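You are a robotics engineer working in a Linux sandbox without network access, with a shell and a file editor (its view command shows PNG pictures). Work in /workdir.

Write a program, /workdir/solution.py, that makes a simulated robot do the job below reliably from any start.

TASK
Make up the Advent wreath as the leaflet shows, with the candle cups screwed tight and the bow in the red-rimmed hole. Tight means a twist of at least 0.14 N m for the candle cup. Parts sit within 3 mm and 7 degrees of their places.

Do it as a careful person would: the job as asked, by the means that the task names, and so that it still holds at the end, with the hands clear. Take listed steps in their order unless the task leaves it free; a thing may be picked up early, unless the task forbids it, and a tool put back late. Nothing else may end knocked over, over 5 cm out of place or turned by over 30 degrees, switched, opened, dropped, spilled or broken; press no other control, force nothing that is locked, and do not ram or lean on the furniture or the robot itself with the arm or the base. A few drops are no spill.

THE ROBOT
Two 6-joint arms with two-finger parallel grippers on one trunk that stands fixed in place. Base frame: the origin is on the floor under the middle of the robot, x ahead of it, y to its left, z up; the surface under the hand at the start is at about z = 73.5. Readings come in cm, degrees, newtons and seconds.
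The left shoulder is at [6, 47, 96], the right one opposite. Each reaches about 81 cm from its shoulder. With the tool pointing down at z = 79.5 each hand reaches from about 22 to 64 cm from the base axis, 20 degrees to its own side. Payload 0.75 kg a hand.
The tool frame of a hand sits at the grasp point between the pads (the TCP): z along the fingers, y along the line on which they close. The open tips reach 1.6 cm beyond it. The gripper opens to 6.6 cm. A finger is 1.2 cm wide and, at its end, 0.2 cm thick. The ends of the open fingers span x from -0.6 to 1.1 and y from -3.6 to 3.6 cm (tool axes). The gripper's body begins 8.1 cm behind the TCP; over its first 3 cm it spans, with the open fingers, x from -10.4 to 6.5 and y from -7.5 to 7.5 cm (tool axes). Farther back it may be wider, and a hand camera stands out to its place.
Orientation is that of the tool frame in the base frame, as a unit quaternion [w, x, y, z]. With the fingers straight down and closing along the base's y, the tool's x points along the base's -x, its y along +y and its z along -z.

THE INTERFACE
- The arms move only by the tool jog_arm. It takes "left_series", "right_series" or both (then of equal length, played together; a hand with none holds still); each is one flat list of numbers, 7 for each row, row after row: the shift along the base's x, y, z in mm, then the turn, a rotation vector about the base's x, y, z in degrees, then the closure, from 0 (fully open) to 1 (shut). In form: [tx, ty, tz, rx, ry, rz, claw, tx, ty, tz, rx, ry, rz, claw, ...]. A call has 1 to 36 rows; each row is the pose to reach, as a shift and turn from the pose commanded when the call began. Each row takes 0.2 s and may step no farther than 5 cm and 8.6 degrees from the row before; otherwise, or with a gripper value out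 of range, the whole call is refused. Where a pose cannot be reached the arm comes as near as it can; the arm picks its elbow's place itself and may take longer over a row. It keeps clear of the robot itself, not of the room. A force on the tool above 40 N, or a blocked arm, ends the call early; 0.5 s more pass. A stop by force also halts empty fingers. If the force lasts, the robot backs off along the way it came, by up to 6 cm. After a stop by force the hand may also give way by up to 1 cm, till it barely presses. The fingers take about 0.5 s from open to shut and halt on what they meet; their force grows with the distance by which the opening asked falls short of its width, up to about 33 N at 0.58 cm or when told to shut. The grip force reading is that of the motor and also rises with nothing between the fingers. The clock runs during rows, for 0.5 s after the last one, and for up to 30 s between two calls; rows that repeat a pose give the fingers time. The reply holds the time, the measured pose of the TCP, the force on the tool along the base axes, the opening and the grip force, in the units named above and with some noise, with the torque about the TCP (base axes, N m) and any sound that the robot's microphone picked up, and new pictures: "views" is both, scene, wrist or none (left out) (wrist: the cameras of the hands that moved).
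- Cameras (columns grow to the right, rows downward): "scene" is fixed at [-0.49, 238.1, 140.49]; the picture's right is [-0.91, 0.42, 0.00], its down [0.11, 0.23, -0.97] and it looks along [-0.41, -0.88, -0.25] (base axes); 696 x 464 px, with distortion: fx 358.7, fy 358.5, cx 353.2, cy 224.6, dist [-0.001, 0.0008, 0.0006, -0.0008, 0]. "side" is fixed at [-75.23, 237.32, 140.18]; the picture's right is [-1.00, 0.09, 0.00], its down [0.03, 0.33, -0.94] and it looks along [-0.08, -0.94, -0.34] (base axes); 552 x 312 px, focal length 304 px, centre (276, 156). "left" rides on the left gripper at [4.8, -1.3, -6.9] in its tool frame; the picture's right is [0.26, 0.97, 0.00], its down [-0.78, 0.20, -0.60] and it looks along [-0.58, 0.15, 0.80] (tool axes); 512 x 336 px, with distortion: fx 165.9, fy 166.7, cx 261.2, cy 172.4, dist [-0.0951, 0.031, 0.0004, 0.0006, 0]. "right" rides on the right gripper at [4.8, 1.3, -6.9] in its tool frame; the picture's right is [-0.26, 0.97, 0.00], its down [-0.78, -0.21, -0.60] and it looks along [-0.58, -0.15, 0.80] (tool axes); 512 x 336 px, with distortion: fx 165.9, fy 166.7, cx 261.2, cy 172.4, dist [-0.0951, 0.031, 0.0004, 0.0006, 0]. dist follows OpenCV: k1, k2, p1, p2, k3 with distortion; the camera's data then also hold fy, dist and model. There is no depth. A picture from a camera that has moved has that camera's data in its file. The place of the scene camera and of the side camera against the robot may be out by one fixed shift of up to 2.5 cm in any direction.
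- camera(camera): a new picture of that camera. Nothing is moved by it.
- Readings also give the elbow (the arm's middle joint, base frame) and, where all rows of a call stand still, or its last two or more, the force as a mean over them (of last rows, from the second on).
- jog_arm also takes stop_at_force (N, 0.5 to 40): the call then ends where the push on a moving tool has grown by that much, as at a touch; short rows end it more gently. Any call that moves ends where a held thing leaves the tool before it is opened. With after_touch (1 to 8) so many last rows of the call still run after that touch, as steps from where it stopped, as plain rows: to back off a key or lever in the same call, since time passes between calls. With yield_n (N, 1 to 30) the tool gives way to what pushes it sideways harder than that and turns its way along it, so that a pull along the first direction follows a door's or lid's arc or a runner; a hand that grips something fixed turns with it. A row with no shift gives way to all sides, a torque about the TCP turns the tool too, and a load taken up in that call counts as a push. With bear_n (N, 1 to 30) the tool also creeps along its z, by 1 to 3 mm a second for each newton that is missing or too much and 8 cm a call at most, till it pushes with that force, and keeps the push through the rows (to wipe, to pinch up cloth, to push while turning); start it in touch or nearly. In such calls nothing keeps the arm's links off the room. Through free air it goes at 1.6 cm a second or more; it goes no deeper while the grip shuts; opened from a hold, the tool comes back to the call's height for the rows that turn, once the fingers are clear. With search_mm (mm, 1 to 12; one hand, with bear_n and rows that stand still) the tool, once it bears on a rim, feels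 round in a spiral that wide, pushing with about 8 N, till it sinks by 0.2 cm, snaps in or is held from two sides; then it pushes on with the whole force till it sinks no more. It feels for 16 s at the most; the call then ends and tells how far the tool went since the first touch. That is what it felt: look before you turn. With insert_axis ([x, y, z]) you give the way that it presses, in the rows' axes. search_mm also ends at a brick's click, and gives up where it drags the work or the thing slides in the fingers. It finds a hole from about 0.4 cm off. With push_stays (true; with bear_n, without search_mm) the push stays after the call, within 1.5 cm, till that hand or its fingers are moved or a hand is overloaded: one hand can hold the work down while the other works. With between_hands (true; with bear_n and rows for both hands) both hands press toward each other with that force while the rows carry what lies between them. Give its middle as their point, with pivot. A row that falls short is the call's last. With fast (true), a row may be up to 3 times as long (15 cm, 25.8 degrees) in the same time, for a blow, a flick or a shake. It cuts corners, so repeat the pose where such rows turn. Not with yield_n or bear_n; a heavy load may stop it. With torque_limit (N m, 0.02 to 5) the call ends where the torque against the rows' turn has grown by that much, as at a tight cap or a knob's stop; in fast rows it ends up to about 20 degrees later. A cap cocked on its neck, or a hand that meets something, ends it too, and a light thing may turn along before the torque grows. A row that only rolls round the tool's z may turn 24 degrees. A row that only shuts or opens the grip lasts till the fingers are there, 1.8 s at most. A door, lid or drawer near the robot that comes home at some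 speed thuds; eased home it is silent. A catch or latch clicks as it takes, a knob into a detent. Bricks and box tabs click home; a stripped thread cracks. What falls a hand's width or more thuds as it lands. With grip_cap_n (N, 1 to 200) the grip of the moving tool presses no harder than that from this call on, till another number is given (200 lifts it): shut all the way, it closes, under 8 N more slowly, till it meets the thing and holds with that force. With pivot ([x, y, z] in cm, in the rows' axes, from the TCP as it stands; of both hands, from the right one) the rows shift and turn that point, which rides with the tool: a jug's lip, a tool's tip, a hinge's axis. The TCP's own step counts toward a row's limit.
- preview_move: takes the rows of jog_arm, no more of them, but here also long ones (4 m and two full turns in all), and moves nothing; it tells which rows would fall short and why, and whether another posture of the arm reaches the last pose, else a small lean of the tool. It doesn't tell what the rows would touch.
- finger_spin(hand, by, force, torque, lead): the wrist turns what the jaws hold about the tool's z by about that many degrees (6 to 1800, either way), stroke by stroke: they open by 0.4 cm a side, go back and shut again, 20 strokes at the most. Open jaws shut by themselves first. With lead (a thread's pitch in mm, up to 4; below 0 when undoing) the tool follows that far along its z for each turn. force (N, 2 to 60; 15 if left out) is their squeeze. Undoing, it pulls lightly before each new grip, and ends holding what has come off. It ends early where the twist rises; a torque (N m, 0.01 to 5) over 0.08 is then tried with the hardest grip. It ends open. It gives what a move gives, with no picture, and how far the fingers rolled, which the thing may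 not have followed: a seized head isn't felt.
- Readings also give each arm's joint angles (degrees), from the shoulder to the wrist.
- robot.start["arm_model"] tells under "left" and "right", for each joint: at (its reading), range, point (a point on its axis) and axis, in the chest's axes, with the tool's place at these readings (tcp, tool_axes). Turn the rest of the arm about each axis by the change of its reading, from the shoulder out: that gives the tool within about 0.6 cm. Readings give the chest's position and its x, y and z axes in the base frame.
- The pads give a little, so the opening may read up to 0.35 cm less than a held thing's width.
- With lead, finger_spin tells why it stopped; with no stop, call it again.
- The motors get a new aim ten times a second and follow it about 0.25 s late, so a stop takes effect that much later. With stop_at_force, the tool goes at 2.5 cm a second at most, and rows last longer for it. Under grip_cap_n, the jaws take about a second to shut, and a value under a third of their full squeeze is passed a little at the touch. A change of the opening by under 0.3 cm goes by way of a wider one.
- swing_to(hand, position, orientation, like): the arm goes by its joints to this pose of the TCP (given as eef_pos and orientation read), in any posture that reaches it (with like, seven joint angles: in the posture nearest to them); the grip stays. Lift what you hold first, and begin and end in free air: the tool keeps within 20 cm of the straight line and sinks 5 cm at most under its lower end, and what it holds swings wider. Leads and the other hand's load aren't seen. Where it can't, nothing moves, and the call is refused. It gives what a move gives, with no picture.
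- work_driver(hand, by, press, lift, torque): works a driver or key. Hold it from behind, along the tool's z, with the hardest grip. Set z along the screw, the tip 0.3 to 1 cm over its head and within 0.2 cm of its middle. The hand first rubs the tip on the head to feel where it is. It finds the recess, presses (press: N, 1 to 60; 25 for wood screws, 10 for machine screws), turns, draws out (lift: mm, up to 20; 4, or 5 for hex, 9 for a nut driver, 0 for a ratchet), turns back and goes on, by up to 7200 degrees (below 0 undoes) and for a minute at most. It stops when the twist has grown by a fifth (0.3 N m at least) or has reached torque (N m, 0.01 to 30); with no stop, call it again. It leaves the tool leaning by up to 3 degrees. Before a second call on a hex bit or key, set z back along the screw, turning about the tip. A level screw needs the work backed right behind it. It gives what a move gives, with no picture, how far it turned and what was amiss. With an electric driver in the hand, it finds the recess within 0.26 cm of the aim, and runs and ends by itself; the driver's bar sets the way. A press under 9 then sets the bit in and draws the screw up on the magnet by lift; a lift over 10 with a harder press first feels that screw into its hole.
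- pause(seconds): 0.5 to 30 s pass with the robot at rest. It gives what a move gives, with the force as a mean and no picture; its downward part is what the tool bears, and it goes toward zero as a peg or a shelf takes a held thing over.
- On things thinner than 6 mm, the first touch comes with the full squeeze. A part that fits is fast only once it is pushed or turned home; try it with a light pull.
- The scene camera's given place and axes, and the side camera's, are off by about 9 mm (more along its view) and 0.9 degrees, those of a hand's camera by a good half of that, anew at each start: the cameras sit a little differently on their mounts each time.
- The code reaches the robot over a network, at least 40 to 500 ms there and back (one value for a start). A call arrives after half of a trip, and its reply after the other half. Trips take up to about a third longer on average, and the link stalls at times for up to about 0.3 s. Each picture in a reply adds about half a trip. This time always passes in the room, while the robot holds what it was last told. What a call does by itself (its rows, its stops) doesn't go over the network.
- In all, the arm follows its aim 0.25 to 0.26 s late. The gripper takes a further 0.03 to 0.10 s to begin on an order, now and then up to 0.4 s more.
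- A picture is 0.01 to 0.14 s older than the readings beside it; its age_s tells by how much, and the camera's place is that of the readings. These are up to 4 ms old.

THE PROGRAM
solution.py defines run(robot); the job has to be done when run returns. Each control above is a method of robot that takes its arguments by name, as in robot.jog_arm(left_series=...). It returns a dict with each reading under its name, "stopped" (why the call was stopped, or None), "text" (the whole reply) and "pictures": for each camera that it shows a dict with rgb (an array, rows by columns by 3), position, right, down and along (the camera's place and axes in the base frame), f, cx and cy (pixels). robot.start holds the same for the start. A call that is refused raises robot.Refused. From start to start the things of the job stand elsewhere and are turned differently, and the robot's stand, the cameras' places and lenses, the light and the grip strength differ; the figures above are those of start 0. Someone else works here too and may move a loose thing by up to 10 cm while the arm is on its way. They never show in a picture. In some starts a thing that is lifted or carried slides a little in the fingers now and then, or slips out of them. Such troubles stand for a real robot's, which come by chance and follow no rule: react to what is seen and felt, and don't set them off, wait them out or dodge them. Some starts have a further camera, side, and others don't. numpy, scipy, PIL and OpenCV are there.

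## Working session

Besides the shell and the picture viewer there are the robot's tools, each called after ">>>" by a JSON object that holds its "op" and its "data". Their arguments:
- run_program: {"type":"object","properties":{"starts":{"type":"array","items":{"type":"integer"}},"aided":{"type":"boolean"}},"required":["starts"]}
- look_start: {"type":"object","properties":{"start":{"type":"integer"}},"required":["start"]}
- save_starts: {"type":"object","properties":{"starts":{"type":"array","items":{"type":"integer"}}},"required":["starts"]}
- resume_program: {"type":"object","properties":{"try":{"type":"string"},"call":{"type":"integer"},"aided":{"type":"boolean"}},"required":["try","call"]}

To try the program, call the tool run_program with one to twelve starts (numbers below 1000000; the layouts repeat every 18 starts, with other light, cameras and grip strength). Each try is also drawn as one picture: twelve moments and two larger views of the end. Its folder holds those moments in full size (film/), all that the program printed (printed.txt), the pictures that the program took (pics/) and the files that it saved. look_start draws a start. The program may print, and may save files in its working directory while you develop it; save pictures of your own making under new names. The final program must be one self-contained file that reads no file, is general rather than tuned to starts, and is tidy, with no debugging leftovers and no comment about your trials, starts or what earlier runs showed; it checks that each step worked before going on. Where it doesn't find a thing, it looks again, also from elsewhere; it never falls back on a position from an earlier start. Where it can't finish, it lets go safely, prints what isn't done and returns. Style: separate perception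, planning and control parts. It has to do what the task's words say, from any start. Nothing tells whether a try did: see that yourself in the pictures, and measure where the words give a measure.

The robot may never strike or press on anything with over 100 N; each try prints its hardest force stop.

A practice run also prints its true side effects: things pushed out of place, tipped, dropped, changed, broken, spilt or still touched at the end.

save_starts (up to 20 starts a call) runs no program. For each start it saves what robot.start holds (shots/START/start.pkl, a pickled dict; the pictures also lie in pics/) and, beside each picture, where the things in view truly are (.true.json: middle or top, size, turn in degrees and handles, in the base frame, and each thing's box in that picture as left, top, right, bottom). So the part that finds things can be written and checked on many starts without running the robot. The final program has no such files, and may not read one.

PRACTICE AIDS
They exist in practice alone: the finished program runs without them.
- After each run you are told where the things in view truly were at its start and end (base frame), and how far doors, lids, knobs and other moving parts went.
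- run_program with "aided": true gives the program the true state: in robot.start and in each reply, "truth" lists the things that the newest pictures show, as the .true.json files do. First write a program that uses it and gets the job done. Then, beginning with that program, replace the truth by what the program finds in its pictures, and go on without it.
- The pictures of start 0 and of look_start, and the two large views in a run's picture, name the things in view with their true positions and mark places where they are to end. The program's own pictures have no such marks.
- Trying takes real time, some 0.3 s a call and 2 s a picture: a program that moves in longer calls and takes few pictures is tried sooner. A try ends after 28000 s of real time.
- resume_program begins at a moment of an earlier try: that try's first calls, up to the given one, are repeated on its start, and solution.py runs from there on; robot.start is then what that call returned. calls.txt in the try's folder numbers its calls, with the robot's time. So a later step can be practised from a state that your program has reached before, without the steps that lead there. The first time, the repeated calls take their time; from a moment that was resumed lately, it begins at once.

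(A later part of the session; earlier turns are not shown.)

```bash
cd /workdir/dev; export OMP_NUM_THREADS=1; cat > cn.py <<'EOF'
import re,sys,glob,numpy as np
def nums(l,k=1): return np.array(re.findall(r'\[([^\]]*)\]',l)[k].split(),float)
run=sys.argv[1]; want=sys.argv[2:]
on=False
for l in open(f'/workdir/runs/{run}/dev.log'):
    if 'STEP' in l: on=l.split()[2]+l.split()[3][:2] in want; on and print('\n'+l.strip(),end=' ')
    if not on: continue
    if '  move ' in l: print(l.split()[2],'lean %.0f'%np.degrees(np.arctan2(-nums(l,2)[0],-nums(l,2)[2])),nums(l,1),end='')
    if '  site ' in l: s=l.split('#')[1].strip(); q=nums(l,3)
    if '  held ' in l: print('\n  #%s'%l.split('#')[1].strip(),'dfoot',(10*nums(l)).round().astype(int),'t%.0f'%float(l.split('tilt')[1].split()[0]),'q',l.split(' q ')[1].split()[0],q,'off',(10*nums(l,2)).round().astype(int),end=' ')
    for k in ('touched','landed','felt','swayed','  in'):
        if k+' [' in l: print(k.strip()[0].upper()+'%.1f,%.1f,%.1f'%tuple(nums(l)),end=' ')
    if 'TROUBLE' in l or 'confirm' in l: print('\n',re.sub(' +',' ',l.strip())[:130],end='')
print()
EOF
python3 cn.py 025_start27 12pi 1pu 5pu; python3 cn.py 025_start28 12pi;  python3 cn.py 025_start26 12pi; python3 cn.py 025_start18 5pu
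```

```text
[852] STEP 5 purple left lean 25 [-0.27  0.   -0.91]
  #125 dfoot [-1  1  2] t2 q 0.20 [0.83 0.84] off [ 0  2 -1] 
 [869] TROUBLE the purple sits askew in the fingers
[883] STEP 5 purple left lean 45 [-0.56  0.   -0.71]
  #130 dfoot [0 1 2] t2 q 0.46 [0.75 0.8 ] off [ 1 -1  0] L0.9,0.4,1.0 S0.8,-1.5,-9.2 S0.8,-1.3,-17.0 I1.3,-0.5,-17.2 I1.6,0.3,-17.4 I2.2,1.1,-17.6 
 [911] confirm [0.11 0.07 0.37] 0.79 ([50.3, 7.8, 85.1], 106.0, 0) None #131
[911] STEP 12 pink left lean 25 [-0.27  0.   -0.91]
  #135 dfoot [-4  7  3] t3 q 0.53 [0.85 0.83] off [-2  1 -2] 
  #137 dfoot [1 1 0] t2 q 0.48 [0.8  0.87] off [-2  2 -2] L0.9,0.2,1.6 S4.1,1.5,1.9 
  #139 dfoot [-2  2 -1] t2 q 0.53 [0.85 0.84] off [-2  1 -2] L2.3,-0.4,1.5 S3.9,0.6,1.5 
  #141 dfoot [-1  1  2] t4 q 0.57 [0.85 0.85] off [-3  2 -2] 
  #143 dfoot [ 0  1 -2] t1 q 0.55 [0.81 0.86] off [-2  2 -2] L-0.5,0.3,0.9 S1.5,-0.6,1.1 
  #145 dfoot [-1  1  0] t4 q 0.55 [0.79 0.84] off [-2  1 -2] 
  #147 dfoot [0 0 0] t2 q 0.58 [0.76 0.85] off [-2  0 -2] L1.6,-0.4,1.5 S3.2,-1.8,1.7 
  #149 dfoot [-3  3  0] t3 q 0.60 [0.79 0.83] off [-2  1 -2] L1.5,-0.9,2.2 S3.3,-0.4,1.9 
  #151 dfoot [-1  2  1] t6 q 0.66 [0.79 0.85] off [-2  1 -2] 
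  #153 dfoot [1 0 1] t2 q 0.61 [0.73 0.85] off [-3  1 -3] L3.0,1.5,4.2 S4.9,-0.7,3.8 
  #155 dfoot [-1  2  0] t2 q 0.67 [0.75 0.84] off [-2  1 -3] L3.8,3.0,3.1 S4.6,0.7,2.3 
  #157 dfoot [-3  4  0] t8 q 0.76 [0.76 0.82] off [-3  2 -3] 
  #159 dfoot [2 0 0] t4 q 0.71 [0.63 0.82] off [ 0  0 -2] L0.4,0.6,-0.2 S-2.2,1.4,-8.2 S-0.9,0.8,-14.8 I0.4,0.9,-17.9 I2.8,0.2,-18.3 I4.0,-0.2,-18.6 
 [1003] confirm [ 0.12 -0.11 0.21] 0.87 ([33.0, -8.9, 85.1], 158.0, 0) None #160
[1003] STEP 1 purple right lean 25 [-0.27  0.   -0.91]
  #164 dfoot [  5 -14   1] t12 q 0.22 [0.81 0.8 ] off [-3 -1 -1] 
  #166 dfoot [ 1 -2  0] t4 q 0.33 [0.84 0.79] off [-2 -1 -1] 
  #168 dfoot [0 0 0] t4 q 0.39 [0.86 0.75] off [-2 -1 -1] L0.4,-0.2,-2.9 S2.3,2.3,-2.7 
  #170 dfoot [-7  8  9] t15 q 0.38 [0.86 0.79] off [-2 -1 -1] 
  #172 dfoot [ 4 -6 -6] t9 q 0.21 [0.81 0.82] off [-3 -1 -1] 
  #174 dfoot [ 2 -4 -1] t7 q 0.36 [0.82 0.82] off [-3 -1 -1] 
  #176 dfoot [ 1 -1  0] t2 q 0.39 [0.87 0.79] off [-2 -1 -1] L0.2,1.6,-2.1 S1.4,1.0,-2.5 
  #178 dfoot [-2 -3  0] t6 q 0.40 [0.88 0.79] off [-2 -1 -1] 
  #180 dfoot [0 0 1] t1 q 0.41 [0.8  0.79] off [-2 -2 -1] L-0.7,1.8,-1.0 S0.7,-1.3,-1.9 
  #182 dfoot [-2 -1  0] t2 q 0.42 [0.79 0.81] off [-2 -2 -1] L0.7,-0.4,-1.7 S2.5,-1.3,-1.5 
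  #184 dfoot [-1 -1  0] t3 q 0.42 [0.77 0.81] off [-2 -2 -1] L0.5,0.4,-0.8 S2.9,-2.1,-1.1 
  #186 dfoot [-6  5  7] t14 q 0.49 [0.78 0.76] off [-2 -2 -1] 
  #188 dfoot [ 3 -5 -6] t6 q 0.34 [0.77 0.84] off [-3 -2 -2] 
  #190 dfoot [-4  4  7] t8 q 0.41 [0.75 0.84] off [-3 -2 -2] 
  #192 dfoot [ 4 -3 -8] t4 q 0.30 [0.75 0.82] off [-3 -2 -2] L1.2,-0.2,-1.2 S2.0,3.2,-1.1 
  #194 dfoot [ 1 -3 -1] t5 q 0.28 [0.72 0.83] off [-3 -1 -2] 
 [1089] TROUBLE the purple won't go in
[1104] STEP 1 purple left lean 35 [-0.42  0.   -0.82]
  #199 dfoot [ 1  0 -1] t1 q 0.32 [0.79 0.85] off [ 1  2 -1] L1.6,0.7,2.6 S2.6,2.7,1.8 
  #201 dfoot [3 0 1] t5 q 0.34 [0.78 0.82] off [ 0  2 -1] 
  #203 dfoot [1 0 0] t0 q 0.42 [0.81 0.84] off [ 0  2 -1] L0.9,-0.2,-4.8 S2.1,-1.8,-9.3 S2.0,-1.2,-16.7 I1.3,-0.1,-17.0 I0.1,1.0,-17.5 I-0.3,1.3,-18.2 
 [1142] confirm [0.03 0.07 0.4 ] 0.74 ([33.4, 8.1, 85.1], 104.0, 0) ([41.7, -0.6, 76.3], -91.0, 0) #204

[1038] STEP 12 pink left lean 25 [-0.27  0.   -0.91]
  #170 dfoot [-1  8  0] t5 q 0.51 [0.77 0.82] off [-2  4 -3] 
  #172 dfoot [ 0  0 -1] t1 q 0.53 [0.83 0.84] off [-1  4 -3] L2.1,1.2,0.9 S5.0,0.7,1.0 
  #174 dfoot [0 1 0] t3 q 0.50 [0.81 0.83] off [-1  4 -2] L1.4,-0.7,1.7 S4.5,-0.6,1.9 
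  #176 dfoot [-2  0  0] t3 q 0.55 [0.84 0.81] off [-2  4 -2] L1.7,-1.3,2.0 S4.9,-1.3,2.4 
  #178 dfoot [ 0  4 -1] t8 q 0.56 [0.82 0.83] off [-2  4 -2] 
  #180 dfoot [-1 -1  2] t2 q 0.53 [0.81 0.83] off [-1  4 -3] L2.3,-0.9,1.4 S2.9,3.0,0.0 
  #182 dfoot [-3  0  0] t4 q 0.57 [0.77 0.83] off [-1  4 -3] 
  #184 dfoot [-1 -1  0] t3 q 0.64 [0.73 0.8 ] off [-2  3 -3] L1.8,1.1,0.2 S-0.0,1.4,-7.1 S-0.1,0.4,-13.5 I0.9,-0.5,-17.8 I2.2,-0.9,-17.7 I3.8,-2.2,-18.3 
 [1100] confirm [-0.09 0.18 0.22] 0.80 ([39.3, -5.4, 85.1], -22.0, 0) None #185

[769] STEP 12 pink left lean 25 [-0.27  0.   -0.91]
  #114 dfoot [2 1 0] t4 q 0.46 [0.8  0.88] off [ 0  2 -2] 
  #116 dfoot [ 0  2 -2] t2 q 0.52 [0.83 0.88] off [ 0  1 -2] L0.6,0.1,1.0 S3.5,0.3,1.3 
  #118 dfoot [-2  2  0] t4 q 0.56 [0.85 0.87] off [-1  2 -2] 
  #120 dfoot [ 0  1 -1] t0 q 0.52 [0.81 0.88] off [-1  1 -2] L1.1,0.1,0.5 S3.3,0.3,0.4 
  #122 dfoot [-3  1  4] t6 q 0.52 [0.76 0.89] off [-1  2 -2] 
  #124 dfoot [ 1  1 -2] t2 q 0.55 [0.76 0.89] off [-1  1 -2] L2.3,-2.1,4.1 S4.8,-1.0,4.1 
  #126 dfoot [ 0  1 -2] t3 q 0.59 [0.79 0.87] off [-1  1 -2] L0.2,2.2,-2.7 S0.1,2.6,-6.8 S-0.1,2.5,-13.0 I0.1,2.7,-18.6 I1.4,2.3,-18.6 I2.3,2.6,-18.6 
 [825] confirm [0.04 0.16 0.16] 0.78 ([32.4, -7.9, 85.1], -4.0, 0) None #127

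[698] STEP 5 purple left lean 25 [-0.27  0.   -0.91]
 [709] TROUBLE the fingers missed the purple
[711] STEP 5 purple left lean 25 [-0.27  0.   -0.91]
  #108 dfoot [ 8  4 -2] t8 q 0.48 [0.84 0.84] off [ 0  0 -2] 
  #110 dfoot [ 1  3 -2] t2 q 0.41 [0.83 0.78] off [ 0  0 -2] L-0.6,0.3,-1.7 S0.7,-0.2,-2.0 
  #112 dfoot [-6 -8  6] t9 q 0.49 [0.85 0.77] off [ 0 -1 -2] 
  #114 dfoot [ 0  0 -2] t2 q 0.45 [0.82 0.8 ] off [ 0  1 -2] L1.8,1.9,2.6 S2.8,3.4,2.4 
  #116 dfoot [0 2 0] t5 q 0.40 [0.81 0.76] off [-1  2 -2] 
  #118 dfoot [ 5  5 -4] t6 q 0.44 [0.81 0.78] off [ 0  2 -2] 
  #120 dfoot [-4 -6  5] t9 q 0.60 [0.82 0.73] off [ 0  2 -2] 
  #122 dfoot [ 0  1 -1] t4 q 0.41 [0.85 0.74] off [ 0  1 -2] L-0.1,-0.1,0.4 S-1.0,-0.9,-8.0 S-1.0,-1.0,-14.6 I-0.6,-0.1,-17.6 I0.6,-0.2,-17.8 I2.4,0.4,-17.8 
 [766] confirm [ 0.05 -0.28 0.05] 0.78 ([49.7, 3.7, 85.1], -172.0, 0) ([40.8, -4.4, 76.3], -93.0, 0) #123
```

```bash
cd /workdir; ls; ls dev runs; wc -l src/*
```

```text
dev
pics
runs
shots
solution.py
src
start0
view
dev:
build.py
c1.py
c2.py
c3.py
c4.py
c5.py
ca1.py
ca2.py
cache.py
cal1.py
cal2.py
cal3.py
cal4.py
cal5.py
calls.py
cn.py
cs.py
cu.py
dry.py
e1.py
e2.py
e3.py
e4.py
e5.py
e6.py
e7.py
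e8.py
e9.py
ed.py
fake.py
fr.py
hf.py
hf2.py
kin.py
kp.py
lg.sh
lib0.py
lst.py
mont.py
pi.py
pk.py
pl.py
pl2.py
plan0.py
rec.py
rep.py
rg.py
sb.py
sb2.py
sb3.py
sc.py
sh1.py
sh2.py
sheet.py
sol.py
src_025
t1.py
t2.py
t5.py
tr.py
tw.py
v1.py
v10.py
v2.py
v3.py
v4.py
v5.py
v6.py
v7.py
v8.py
v9.py
viz.py
x1.py
x2.py
x3.py
x4.py
x5.py

runs:
003_start0
004_start0
004_start1
004_start2
005_start2
006_start0
007_start0
008_start0
009_start0
010_start0
011_start0
012_start1
012_start10
012_start16
012_start17
012_start2
012_start4
013_start1
014_start1
015_start15
016_start15
017_start15
018_start15
019_start15
020_start3
021_start0
021_start1
021_start2
021_start3
021_start4
022_start1
022_start2
022_start3
022_start4
022_start5
022_start6
022_start7
022_start8
022_start9
023_start1
023_start11
023_start2
023_start3
023_start4
023_start5
023_start6
023_start7
023_start8
023_start9
024_start1
024_start10
024_start12
024_start13
024_start14
024_start16
024_start17
024_start3
024_start5
024_start6
024_start7
024_start9
025_start18
025_start19
025_start20
025_start21
025_start22
025_start23
025_start24
025_start25
025_start26
025_start27
025_start28
025_start30
   227 src/10_geometry.py
   173 src/20_shapes.py
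   234 src/30_calibration.py
   371 src/40_perception.py
   119 src/45_world.py
   349 src/50_planning.py
   389 src/60_control.py
   579 src/70_task.py
  2441 total
```

```bash
cd /workdir; cat src/10_geometry.py src/20_shapes.py
```

```text
import collections
import copy
import functools
import itertools

import cv2
import numpy as np
from scipy import ndimage
from scipy.sparse.csgraph import dijkstra
from scipy.spatial.distance import cdist
from scipy.spatial.transform import Rotation

# Lengths are in cm and angles in degrees throughout.

# ======================================================================
# Geometry
# ======================================================================

SIDES = ("left", "right")
UP = np.array([0.0, 0.0, 1.0])
RAD = np.pi / 180


def other(side):
    return "right" if side == "left" else "left"


def norm(v):
    return np.linalg.norm(v, axis=-1)


def unit(v):
    v = np.asarray(v, float)
    return v / np.maximum(norm(v), 1e-12)[..., None]


def turn(vector):
    """Rotation matrix of a rotation vector."""
    return cv2.Rodrigues(np.asarray(vector, float) * RAD)[0]


def turn_vector(matrix):
    return Rotation.from_matrix(matrix).as_rotvec() / RAD


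def angle_between(a, b):
    return np.arccos(np.clip(np.sum(unit(a) * unit(b), axis=-1), -1, 1)) / RAD


def heading(azimuth):
    angle = np.asarray(azimuth, float) * RAD
    return np.stack([np.cos(angle), np.sin(angle), np.zeros_like(angle)], axis=-1)


def azimuth_of(v):
    return np.arctan2(v[..., 1], v[..., 0]) / RAD


def wrap(angle):
    return (angle + 180) % 360 - 180


def skew(v):
    return np.array([[0, -v[2], v[1]], [v[2], 0, -v[0]], [-v[1], v[0], 0]])


def about(axis, angle):
    """Rotation matrices about the x, y or z axis (0, 1, 2) for any number of angles."""
    angle = np.asarray(angle, float) * RAD
    i, j = (axis + 1) % 3, (axis + 2) % 3
    matrix = np.zeros(angle.shape + (3, 3))
    matrix[..., axis, axis] = 1
    matrix[..., i, i] = matrix[..., j, j] = np.cos(angle)
    matrix[..., j, i] = np.sin(angle)
    matrix[..., i, j] = -matrix[..., j, i]
    return matrix


def about_y(angle):
    return about(1, angle)


def about_z(angle):
    return about(2, angle)


def tool_axes(azimuth, lean=0.0):
    """Fingers down, leaning towards the azimuth; the camera sits behind them and looks that way."""
    return about_z(azimuth) @ about_y(180 - lean)


def frame(axis, beside=None):
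    """Axes with z along a given axis and y as near to a second direction as can be."""
    if beside is None:
        beside = np.where(np.abs(axis[..., 2:]) < 0.9, np.cross(UP, axis), [0.0, 1.0, 0.0])
    x = unit(np.cross(beside, axis))
    return np.stack([x, np.cross(axis, x), axis + 0 * x], axis=-1)


def basis(axis):
    """Two unit vectors square to an axis and to each other."""
    return frame(axis).T[:2]


def apply(matrices, vectors):
    return np.einsum("...ij,...j->...i", matrices, vectors)


class Kinematics:
    """One arm: base yaw, shoulder, elbow and a spherical wrist."""

    MOVING = [0, 1, 3, 4, 5, 6]
    UPPER = np.array([5.955, 0.0, 30.0])
    FORE = 30.0
    HAND = 19.975

    def __init__(self, start, side):
        model = start["arm_model"][side]
        self.shoulder = np.round(np.add(start["chest position"], model["point"][1]), 1)
        self.sense = np.sign(model["axis"][0][2])
        self.limits = np.array(model["range"], float)[self.MOVING]

    def chain(self, q):
        """Tool place and axes, and a point and the axis of each joint, for any number of postures."""
        base = about_z(self.sense * q[..., 0])
        upper = base @ about_y(q[..., 1])
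        fore = upper @ about_y(q[..., 2])
        rolled = fore @ about_z(self.sense * q[..., 3])
        axes = rolled @ about_y(q[..., 4]) @ about_z(self.sense * q[..., 5])
        elbow = self.shoulder + upper @ self.UPPER
        wrist = elbow + fore[..., 2] * self.FORE
        shoulder = np.broadcast_to(self.shoulder, elbow.shape)
        points = np.stack([shoulder, shoulder, elbow, wrist, wrist, wrist], axis=-2)
        spins = np.stack([self.sense * base[..., 2], base[..., 1], base[..., 1], self.sense * fore[..., 2],
                          rolled[..., 1], self.sense * axes[..., 2]], axis=-2)
        return wrist + axes[..., 2] * self.HAND, axes, points, spins

    def forward(self, q):
        return self.chain(q)[:2]

    def solutions(self, places, axes):
        """Elbow-up joint angles for many poses, with the wrist bent either way; NaN out of reach."""
        reach = places - axes[..., 2] * self.HAND - self.shoulder
        out, span, upper = np.hypot(reach[..., 0], reach[..., 1]), norm(reach), norm(self.UPPER)
        cosine = (span ** 2 - upper ** 2 - self.FORE ** 2) / (2 * upper * self.FORE)
        bend = np.arccos(np.where(np.abs(cosine) <= 1, cosine, np.nan))
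        crook = np.arctan2(self.UPPER[0], self.UPPER[2])
        lead = np.arctan2(self.FORE * np.sin(bend), upper + self.FORE * cosine)
        yaw = azimuth_of(reach)
        shoulder = (np.arctan2(out, reach[..., 2]) - lead - crook) / RAD
        elbow = (bend + crook) / RAD
        m = np.swapaxes(about_z(yaw) @ about_y(shoulder + elbow), -1, -2) @ axes
        pitch = np.arccos(np.clip(m[..., 2, 2], -1, 1)) / RAD
        roll = self.sense * np.arctan2(m[..., 1, 2], m[..., 0, 2]) / RAD
        spin = self.sense * np.arctan2(m[..., 2, 1], -m[..., 2, 0]) / RAD
        return np.array([np.stack([self.sense * yaw, shoulder, elbow, wrap(roll + half), sign * pitch,
                                   wrap(spin + half)], axis=-1) for half, sign in ((0, 1), (180, -1))])

    def inverse(self, place, axes, near=None):
        """The joint angles nearest to given ones, else those with the least forearm roll; None out of reach."""
        both = self.solutions(np.asarray(place, float), axes)
        if np.isnan(both).any():
            return None
        if near is None:
            return both[np.argmin(np.abs(both[:, 3]) + 1e3 * ~self.allows(both))]
        steps = wrap(both - near)
        return near + steps[np.argmin(norm(steps))]

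    def allows(self, q, margin=4.0):
        return np.all((q > self.limits[:, 0] + margin) & (q < self.limits[:, 1] - margin), axis=-1)

    def load(self, q):
        """Rough torque (N m) of the arm's own weight on the shoulder and the elbow."""
        _, axes, points, spins = self.chain(q)
        elbow, wrist = points[2], points[3]
        weights = np.array([8.0, 7.2, 6.6])
        centres = np.array([0.3 * self.shoulder + 0.7 * elbow, 0.38 * elbow + 0.62 * wrist,
                            wrist + 9 * axes[:, 2]])
        outward = np.cross(spins[1], UP)
        return np.array([weights @ ((centres - self.shoulder) @ outward),
                         weights[1:] @ ((centres[1:] - elbow) @ outward)]) / 100


class View:
    """A hand camera's picture together with the joint readings it was taken at."""

    def __init__(self, picture, side, joints, gap):
        self.rgb, self.side, self.joints, self.gap = picture["rgb"], side, joints, gap
        self.focal = np.array([picture["f"], picture.get("fy", picture["f"])])
        self.centre = np.array([picture["cx"], picture["cy"]])
        self.dist = np.array(picture.get("dist", np.zeros(5)), float)
        self.height, self.width = self.rgb.shape[:2]
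        self.place = np.array(picture["position"], float)
        self.axes = Rotation.from_matrix(
            np.array([picture["right"], picture["down"], picture["along"]]).T).as_matrix()
        self.tool = None

    def project(self, points):
        """Pixels of points; those behind the camera land far outside the picture."""
        local = (np.asarray(points, float) - self.place) @ self.axes
        flat = local[..., :2] / np.maximum(local[..., 2:], 1e-3)
        x, y = flat[..., 0], flat[..., 1]
        k1, k2, p1, p2, k3 = self.dist
        r2 = np.minimum(x * x + y * y, 4.0)
        scale = 1 + r2 * (k1 + r2 * (k2 + r2 * k3))
        bent = np.stack([x * scale + 2 * p1 * x * y + p2 * (r2 + 2 * x * x),
                         y * scale + 2 * p2 * x * y + p1 * (r2 + 2 * y * y)], axis=-1)
        return bent * self.focal + self.centre

    def flatten(self, pixels):
        """Undistorted coordinates on the plane one unit ahead of the camera."""
        matrix = np.array([[self.focal[0], 0, self.centre[0]], [0, self.focal[1], self.centre[1]], [0, 0, 1]])
        pixels = np.asarray(pixels, float)
        flat = cv2.undistortPointsIter(pixels.reshape(-1, 1, 2), matrix, self.dist, None, None, (3, 30, 1e-6))
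        return flat.reshape(pixels.shape)

    def rays(self, pixels):
        flat = self.flatten(pixels)
        return unit(np.concatenate([flat, np.ones_like(flat[..., :1])], axis=-1)) @ self.axes.T

    def on_level(self, pixels, z):
        rays = self.rays(pixels)
        return self.place + rays * ((z - self.place[2]) / np.minimum(rays[..., 2:], -1e-3))

    def inside(self, pixels, margin=0):
        x, y = pixels[..., 0], pixels[..., 1]
        return (x >= margin) & (x <= self.width - 1 - margin) & (y >= margin) & (y <= self.height - 1 - margin)


# ======================================================================
# Models of the parts and of the hand
# ======================================================================

MATERIALS = ("red", "gold", "cone", "wood", "purple", "pink", "rack", "grey", "green", "bare")


def dome(middle, radius, angles):
    return [(middle + radius * np.sin(angle * RAD), radius * np.cos(angle * RAD)) for angle in angles]


class Shape:
    """A solid of revolution: convex pieces of (height, radius), stacked from the end that goes into the wreath."""

    SLANTS = 60

    def __init__(self, middle, pieces, spacing=0.3, shank=2.3):
        self.middle, self.spacing, self.shank = middle, spacing, shank
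        self.materials = [MATERIALS.index(material) for material, _ in pieces]
        self.profiles = [np.array(profile, float) - [middle, 0] for _, profile in pieces]
        self.profile = np.vstack(self.profiles)
        self.width = self.profile[:, 1].max()
        self.top = self.profile[:, 0].max()

    def radius(self, height):
        """Radius at heights counted from the middle."""
        return np.max([np.interp(height, *profile.T, left=0, right=0) for profile in self.profiles], axis=0)

    def depth(self, axes):
        """How far the lowest point lies under the middle."""
        rise = axes[..., 2:]
        return np.max(self.profile[:, 1] * np.sqrt(1 - np.minimum(rise ** 2, 1)) - self.profile[:, 0] * rise, axis=-1)

    def silhouette(self, slant):
        """Visible outline seen from a slant to the axis: rows of point, normal, piece and length."""
        frame = np.array([[-np.cos(slant), 0, np.sin(slant)], [0, 1, 0]])
        ways = heading(np.arange(1.5, 360, 3))[:, :2]
        normals = ways @ frame
        outward = unit(normals[:, :2])
        reaches = [np.c_[normals[:, 2], norm(normals[:, :2])] @ profile.T for profile in self.profiles]
        rows = []
        for piece, (profile, reach) in enumerate(zip(self.profiles, reaches)):
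            height, radius = profile[reach.argmax(axis=1)].T
            corners = np.c_[outward * radius[:, None], height]
            corners = np.vstack([corners, corners[:1]])
            run = np.r_[0, np.cumsum(norm(np.diff(corners @ frame.T, axis=0)) + 1e-9)]
            count = int(run[-1] / (self.spacing * (0.6 if radius.max() < 0.6 else 1))) + 1
            stations = (np.arange(count) + 0.5) * run[-1] / count
            points, ahead, behind = (np.transpose([np.interp(stations + lead, run, column, period=run[-1])
                                                   for column in corners.T]) for lead in (0, 0.08, -0.08))
            normal = unit((ahead - behind) @ frame.T)[:, ::-1] * [1, -1] @ frame
            seen = np.ones(count, bool)
            for neighbour, (its_profile, its_reach) in enumerate(zip(self.profiles, reaches)):
                if neighbour != piece:
                    covers = (points @ normals.T < its_reach.max(axis=1) + 0.04).all(axis=1)
                    hides = (neighbour > piece) == (slant < np.pi / 2) or abs(slant - np.pi / 2) < 0.2
                    joins = norm(points[:, :2]) < np.interp(points[:, 2], *its_profile.T, left=0, right=0)
                    seen &= ~(covers & (hides or self.materials[neighbour] == self.materials[piece]) | joins)
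            rows.append(np.c_[points, normal, np.full(count, piece), np.full(count, run[-1] / count)][seen])
        return np.vstack(rows)

    def outlines(self):
        """Silhouettes for all slants, padded with rows of no length."""
        found = [self.silhouette((step + 0.5) * np.pi / self.SLANTS) for step in range(self.SLANTS)]
        table = np.zeros((self.SLANTS, max(map(len, found)), 8), np.float32)
        for step, rows in enumerate(found):
            table[step, :len(rows)] = rows
        return table

    def field(self):
        """Distance from the surface over height and radius, in cells of half a millimetre."""
        solid = np.arange(0, 12, 0.05) < self.radius(np.arange(-12, 12, 0.05))[:, None]
        return np.float32(0.05 * (ndimage.distance_transform_edt(~solid) - ndimage.distance_transform_edt(solid)))


STEM = ("wood", [(0, 0.05), (0.22, 0.285), (2.4, 0.285)])
CAP = ("gold", [(2.2, 0.48), (2.9, 0.48)])
BALL = dome(4.22, 1.6, range(-90, 91, 6))
CANDLE = [(0, 1.08), (11.7, 1.05), (12.9, 0.25)]
SHAPES = {
    "cup": Shape(2.3, [("gold", [(0, 1.0), (0.95, 1.0)]), ("gold", [(0.87, 1.88), (1.05, 1.9)]),
                       ("gold", [(1.0, 1.32), (3.3, 1.32)])], shank=-1),
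    "bow": Shape(3.2, [STEM, ("red", [(2.2, 1.6), (2.5, 2.5), (3.1, 2.68), (3.9, 2.35), (4.7, 1.55), (5.15, 0.6)])],
                 0.4),
    "cone": Shape(3.5, [STEM, ("cone", [(2.2, 0.6), (2.5, 1.15), (2.9, 1.43), (3.5, 1.53), (4.2, 1.43), (5.0, 1.18),
                                        (5.8, 0.82), (6.35, 0.42)])]),
    "gold": Shape(4.22, [STEM, CAP, ("gold", BALL)]),
    "red": Shape(4.22, [STEM, CAP, ("red", BALL)]),
    "purple": Shape(6.5, [("purple", CANDLE)], 0.4),
    "pink": Shape(6.5, [("pink", CANDLE)], 0.4),
    "hole": Shape(0, [("bare", [(-0.02, 0.65), (0, 0.65)])], 0.15, -1),
    "disc": Shape(0, [("bare", [(-0.02, 0.9), (0, 0.9)])], 0.18, -1),
}
BAUBLES = ("gold", "red")
PICKS = ("bow", "cone") + BAUBLES
CANDLES = ("purple", "pink")


class Part:
    """A part's kind, the place of its middle, and its axis, which points away from its foot."""

    def __init__(self, kind, centre, axis, quality=1.0):
        self.kind, self.shape, self.quality = kind, SHAPES[kind], quality
        self.centre, self.axis = np.array(centre, float), unit(axis)

    @property
    def foot(self):
        return self.centre - self.shape.middle * self.axis

    @property
    def tilt(self):
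        return angle_between(self.axis, UP)

    def moved(self, place, axes):
        """The same part, taken from a frame's own axes into the frame's surroundings."""
        return Part(self.kind, place + axes @ self.centre, axes @ self.axis, self.quality)

    def within(self, place, axes):
        return self.moved(-axes.T @ place, axes.T)

    def distance(self, points):
        """From the part's surface, for points within 12 cm of it."""
        offset = points - self.centre
        height = offset @ self.axis
        radius = np.sqrt(np.maximum(np.sum(offset * offset, axis=-1) - height ** 2, 0))
        field = self.shape.field
        return field[np.clip((height + 12.025) / 0.05, 0, len(field) - 1).astype(int),
                     np.minimum(radius / 0.05 + 0.5, field.shape[1] - 1).astype(int)]

    def spheres(self):
        """Centres and radii of spheres that stand in for the part."""
        heights = np.linspace(0.3 - self.shape.middle, self.shape.top - 0.5, 7)
        return self.centre + heights[:, None] * self.axis, self.shape.radius(heights)

    def hull(self, margin=0.0):
        """Points round each convex piece of the part."""
        circle = heading(np.arange(0, 360, 30))[:, :2] @ basis(self.axis)
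        return [np.vstack([self.centre + (height + sign * margin) * self.axis + (radius + margin) * circle
                           for height, radius in profile for sign in (1, -1)]) for profile in self.shape.profiles]


def standing(kind, foot):
    return Part(kind, foot + SHAPES[kind].middle * UP, UP)


def finger_section(z):
    """A finger's extent along the tool's x, and its thickness, at a level along the tool's z."""
    return (np.interp(z, [-6.3, 1.5], [-3.3, -0.6]), np.interp(z, [-7.3, -3.8, 1.5], [2.3, 2.8, 1.05]),
            np.interp(z, [-5.1, 1.5], [2.7, 0.2]))


def finger_corners(gap, sign):
    z = np.linspace(-7.3, 1.5, 12)
    low, high, thickness = finger_section(z)
    return np.vstack([np.c_[x, sign * (gap / 2 + share * thickness), z] for x in (low, high) for share in (0, 1)])


@functools.cache
def hand_spheres(gap):
    """Centres (tool frame) and radii of spheres that enclose the hand, with more room far from the tips."""
    rows = [(-0.5, y, -9.4, 3.2) for y in (-5.6, -1.9, 1.9, 5.6)] + [(0, 0, z, 4.2) for z in (-13, -16.5, -20)]
    rows += [(x, y, z, 3.1) for x, z in ((-8.2, -10.3), (-6.5, -12)) for y in (-0.8, 0.8)]
    rows += [(5, y, -7.7, 2.1) for y in (-1.2, 1.2)]
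    for z in (1.4, 0.8, 0, -1, -2.2, -3.6, -5.3):
        low, high, thickness = finger_section(z)
        for x in np.linspace(low + thickness / 2, high - thickness / 2, 3):
            rows += [(x, sign * (gap + thickness) / 2, z, thickness / 2 + 0.06 * (1.5 - z)) for sign in (1, -1)]
    rows = np.array(rows, float)
    return rows[:, :3], rows[:, 3]
```

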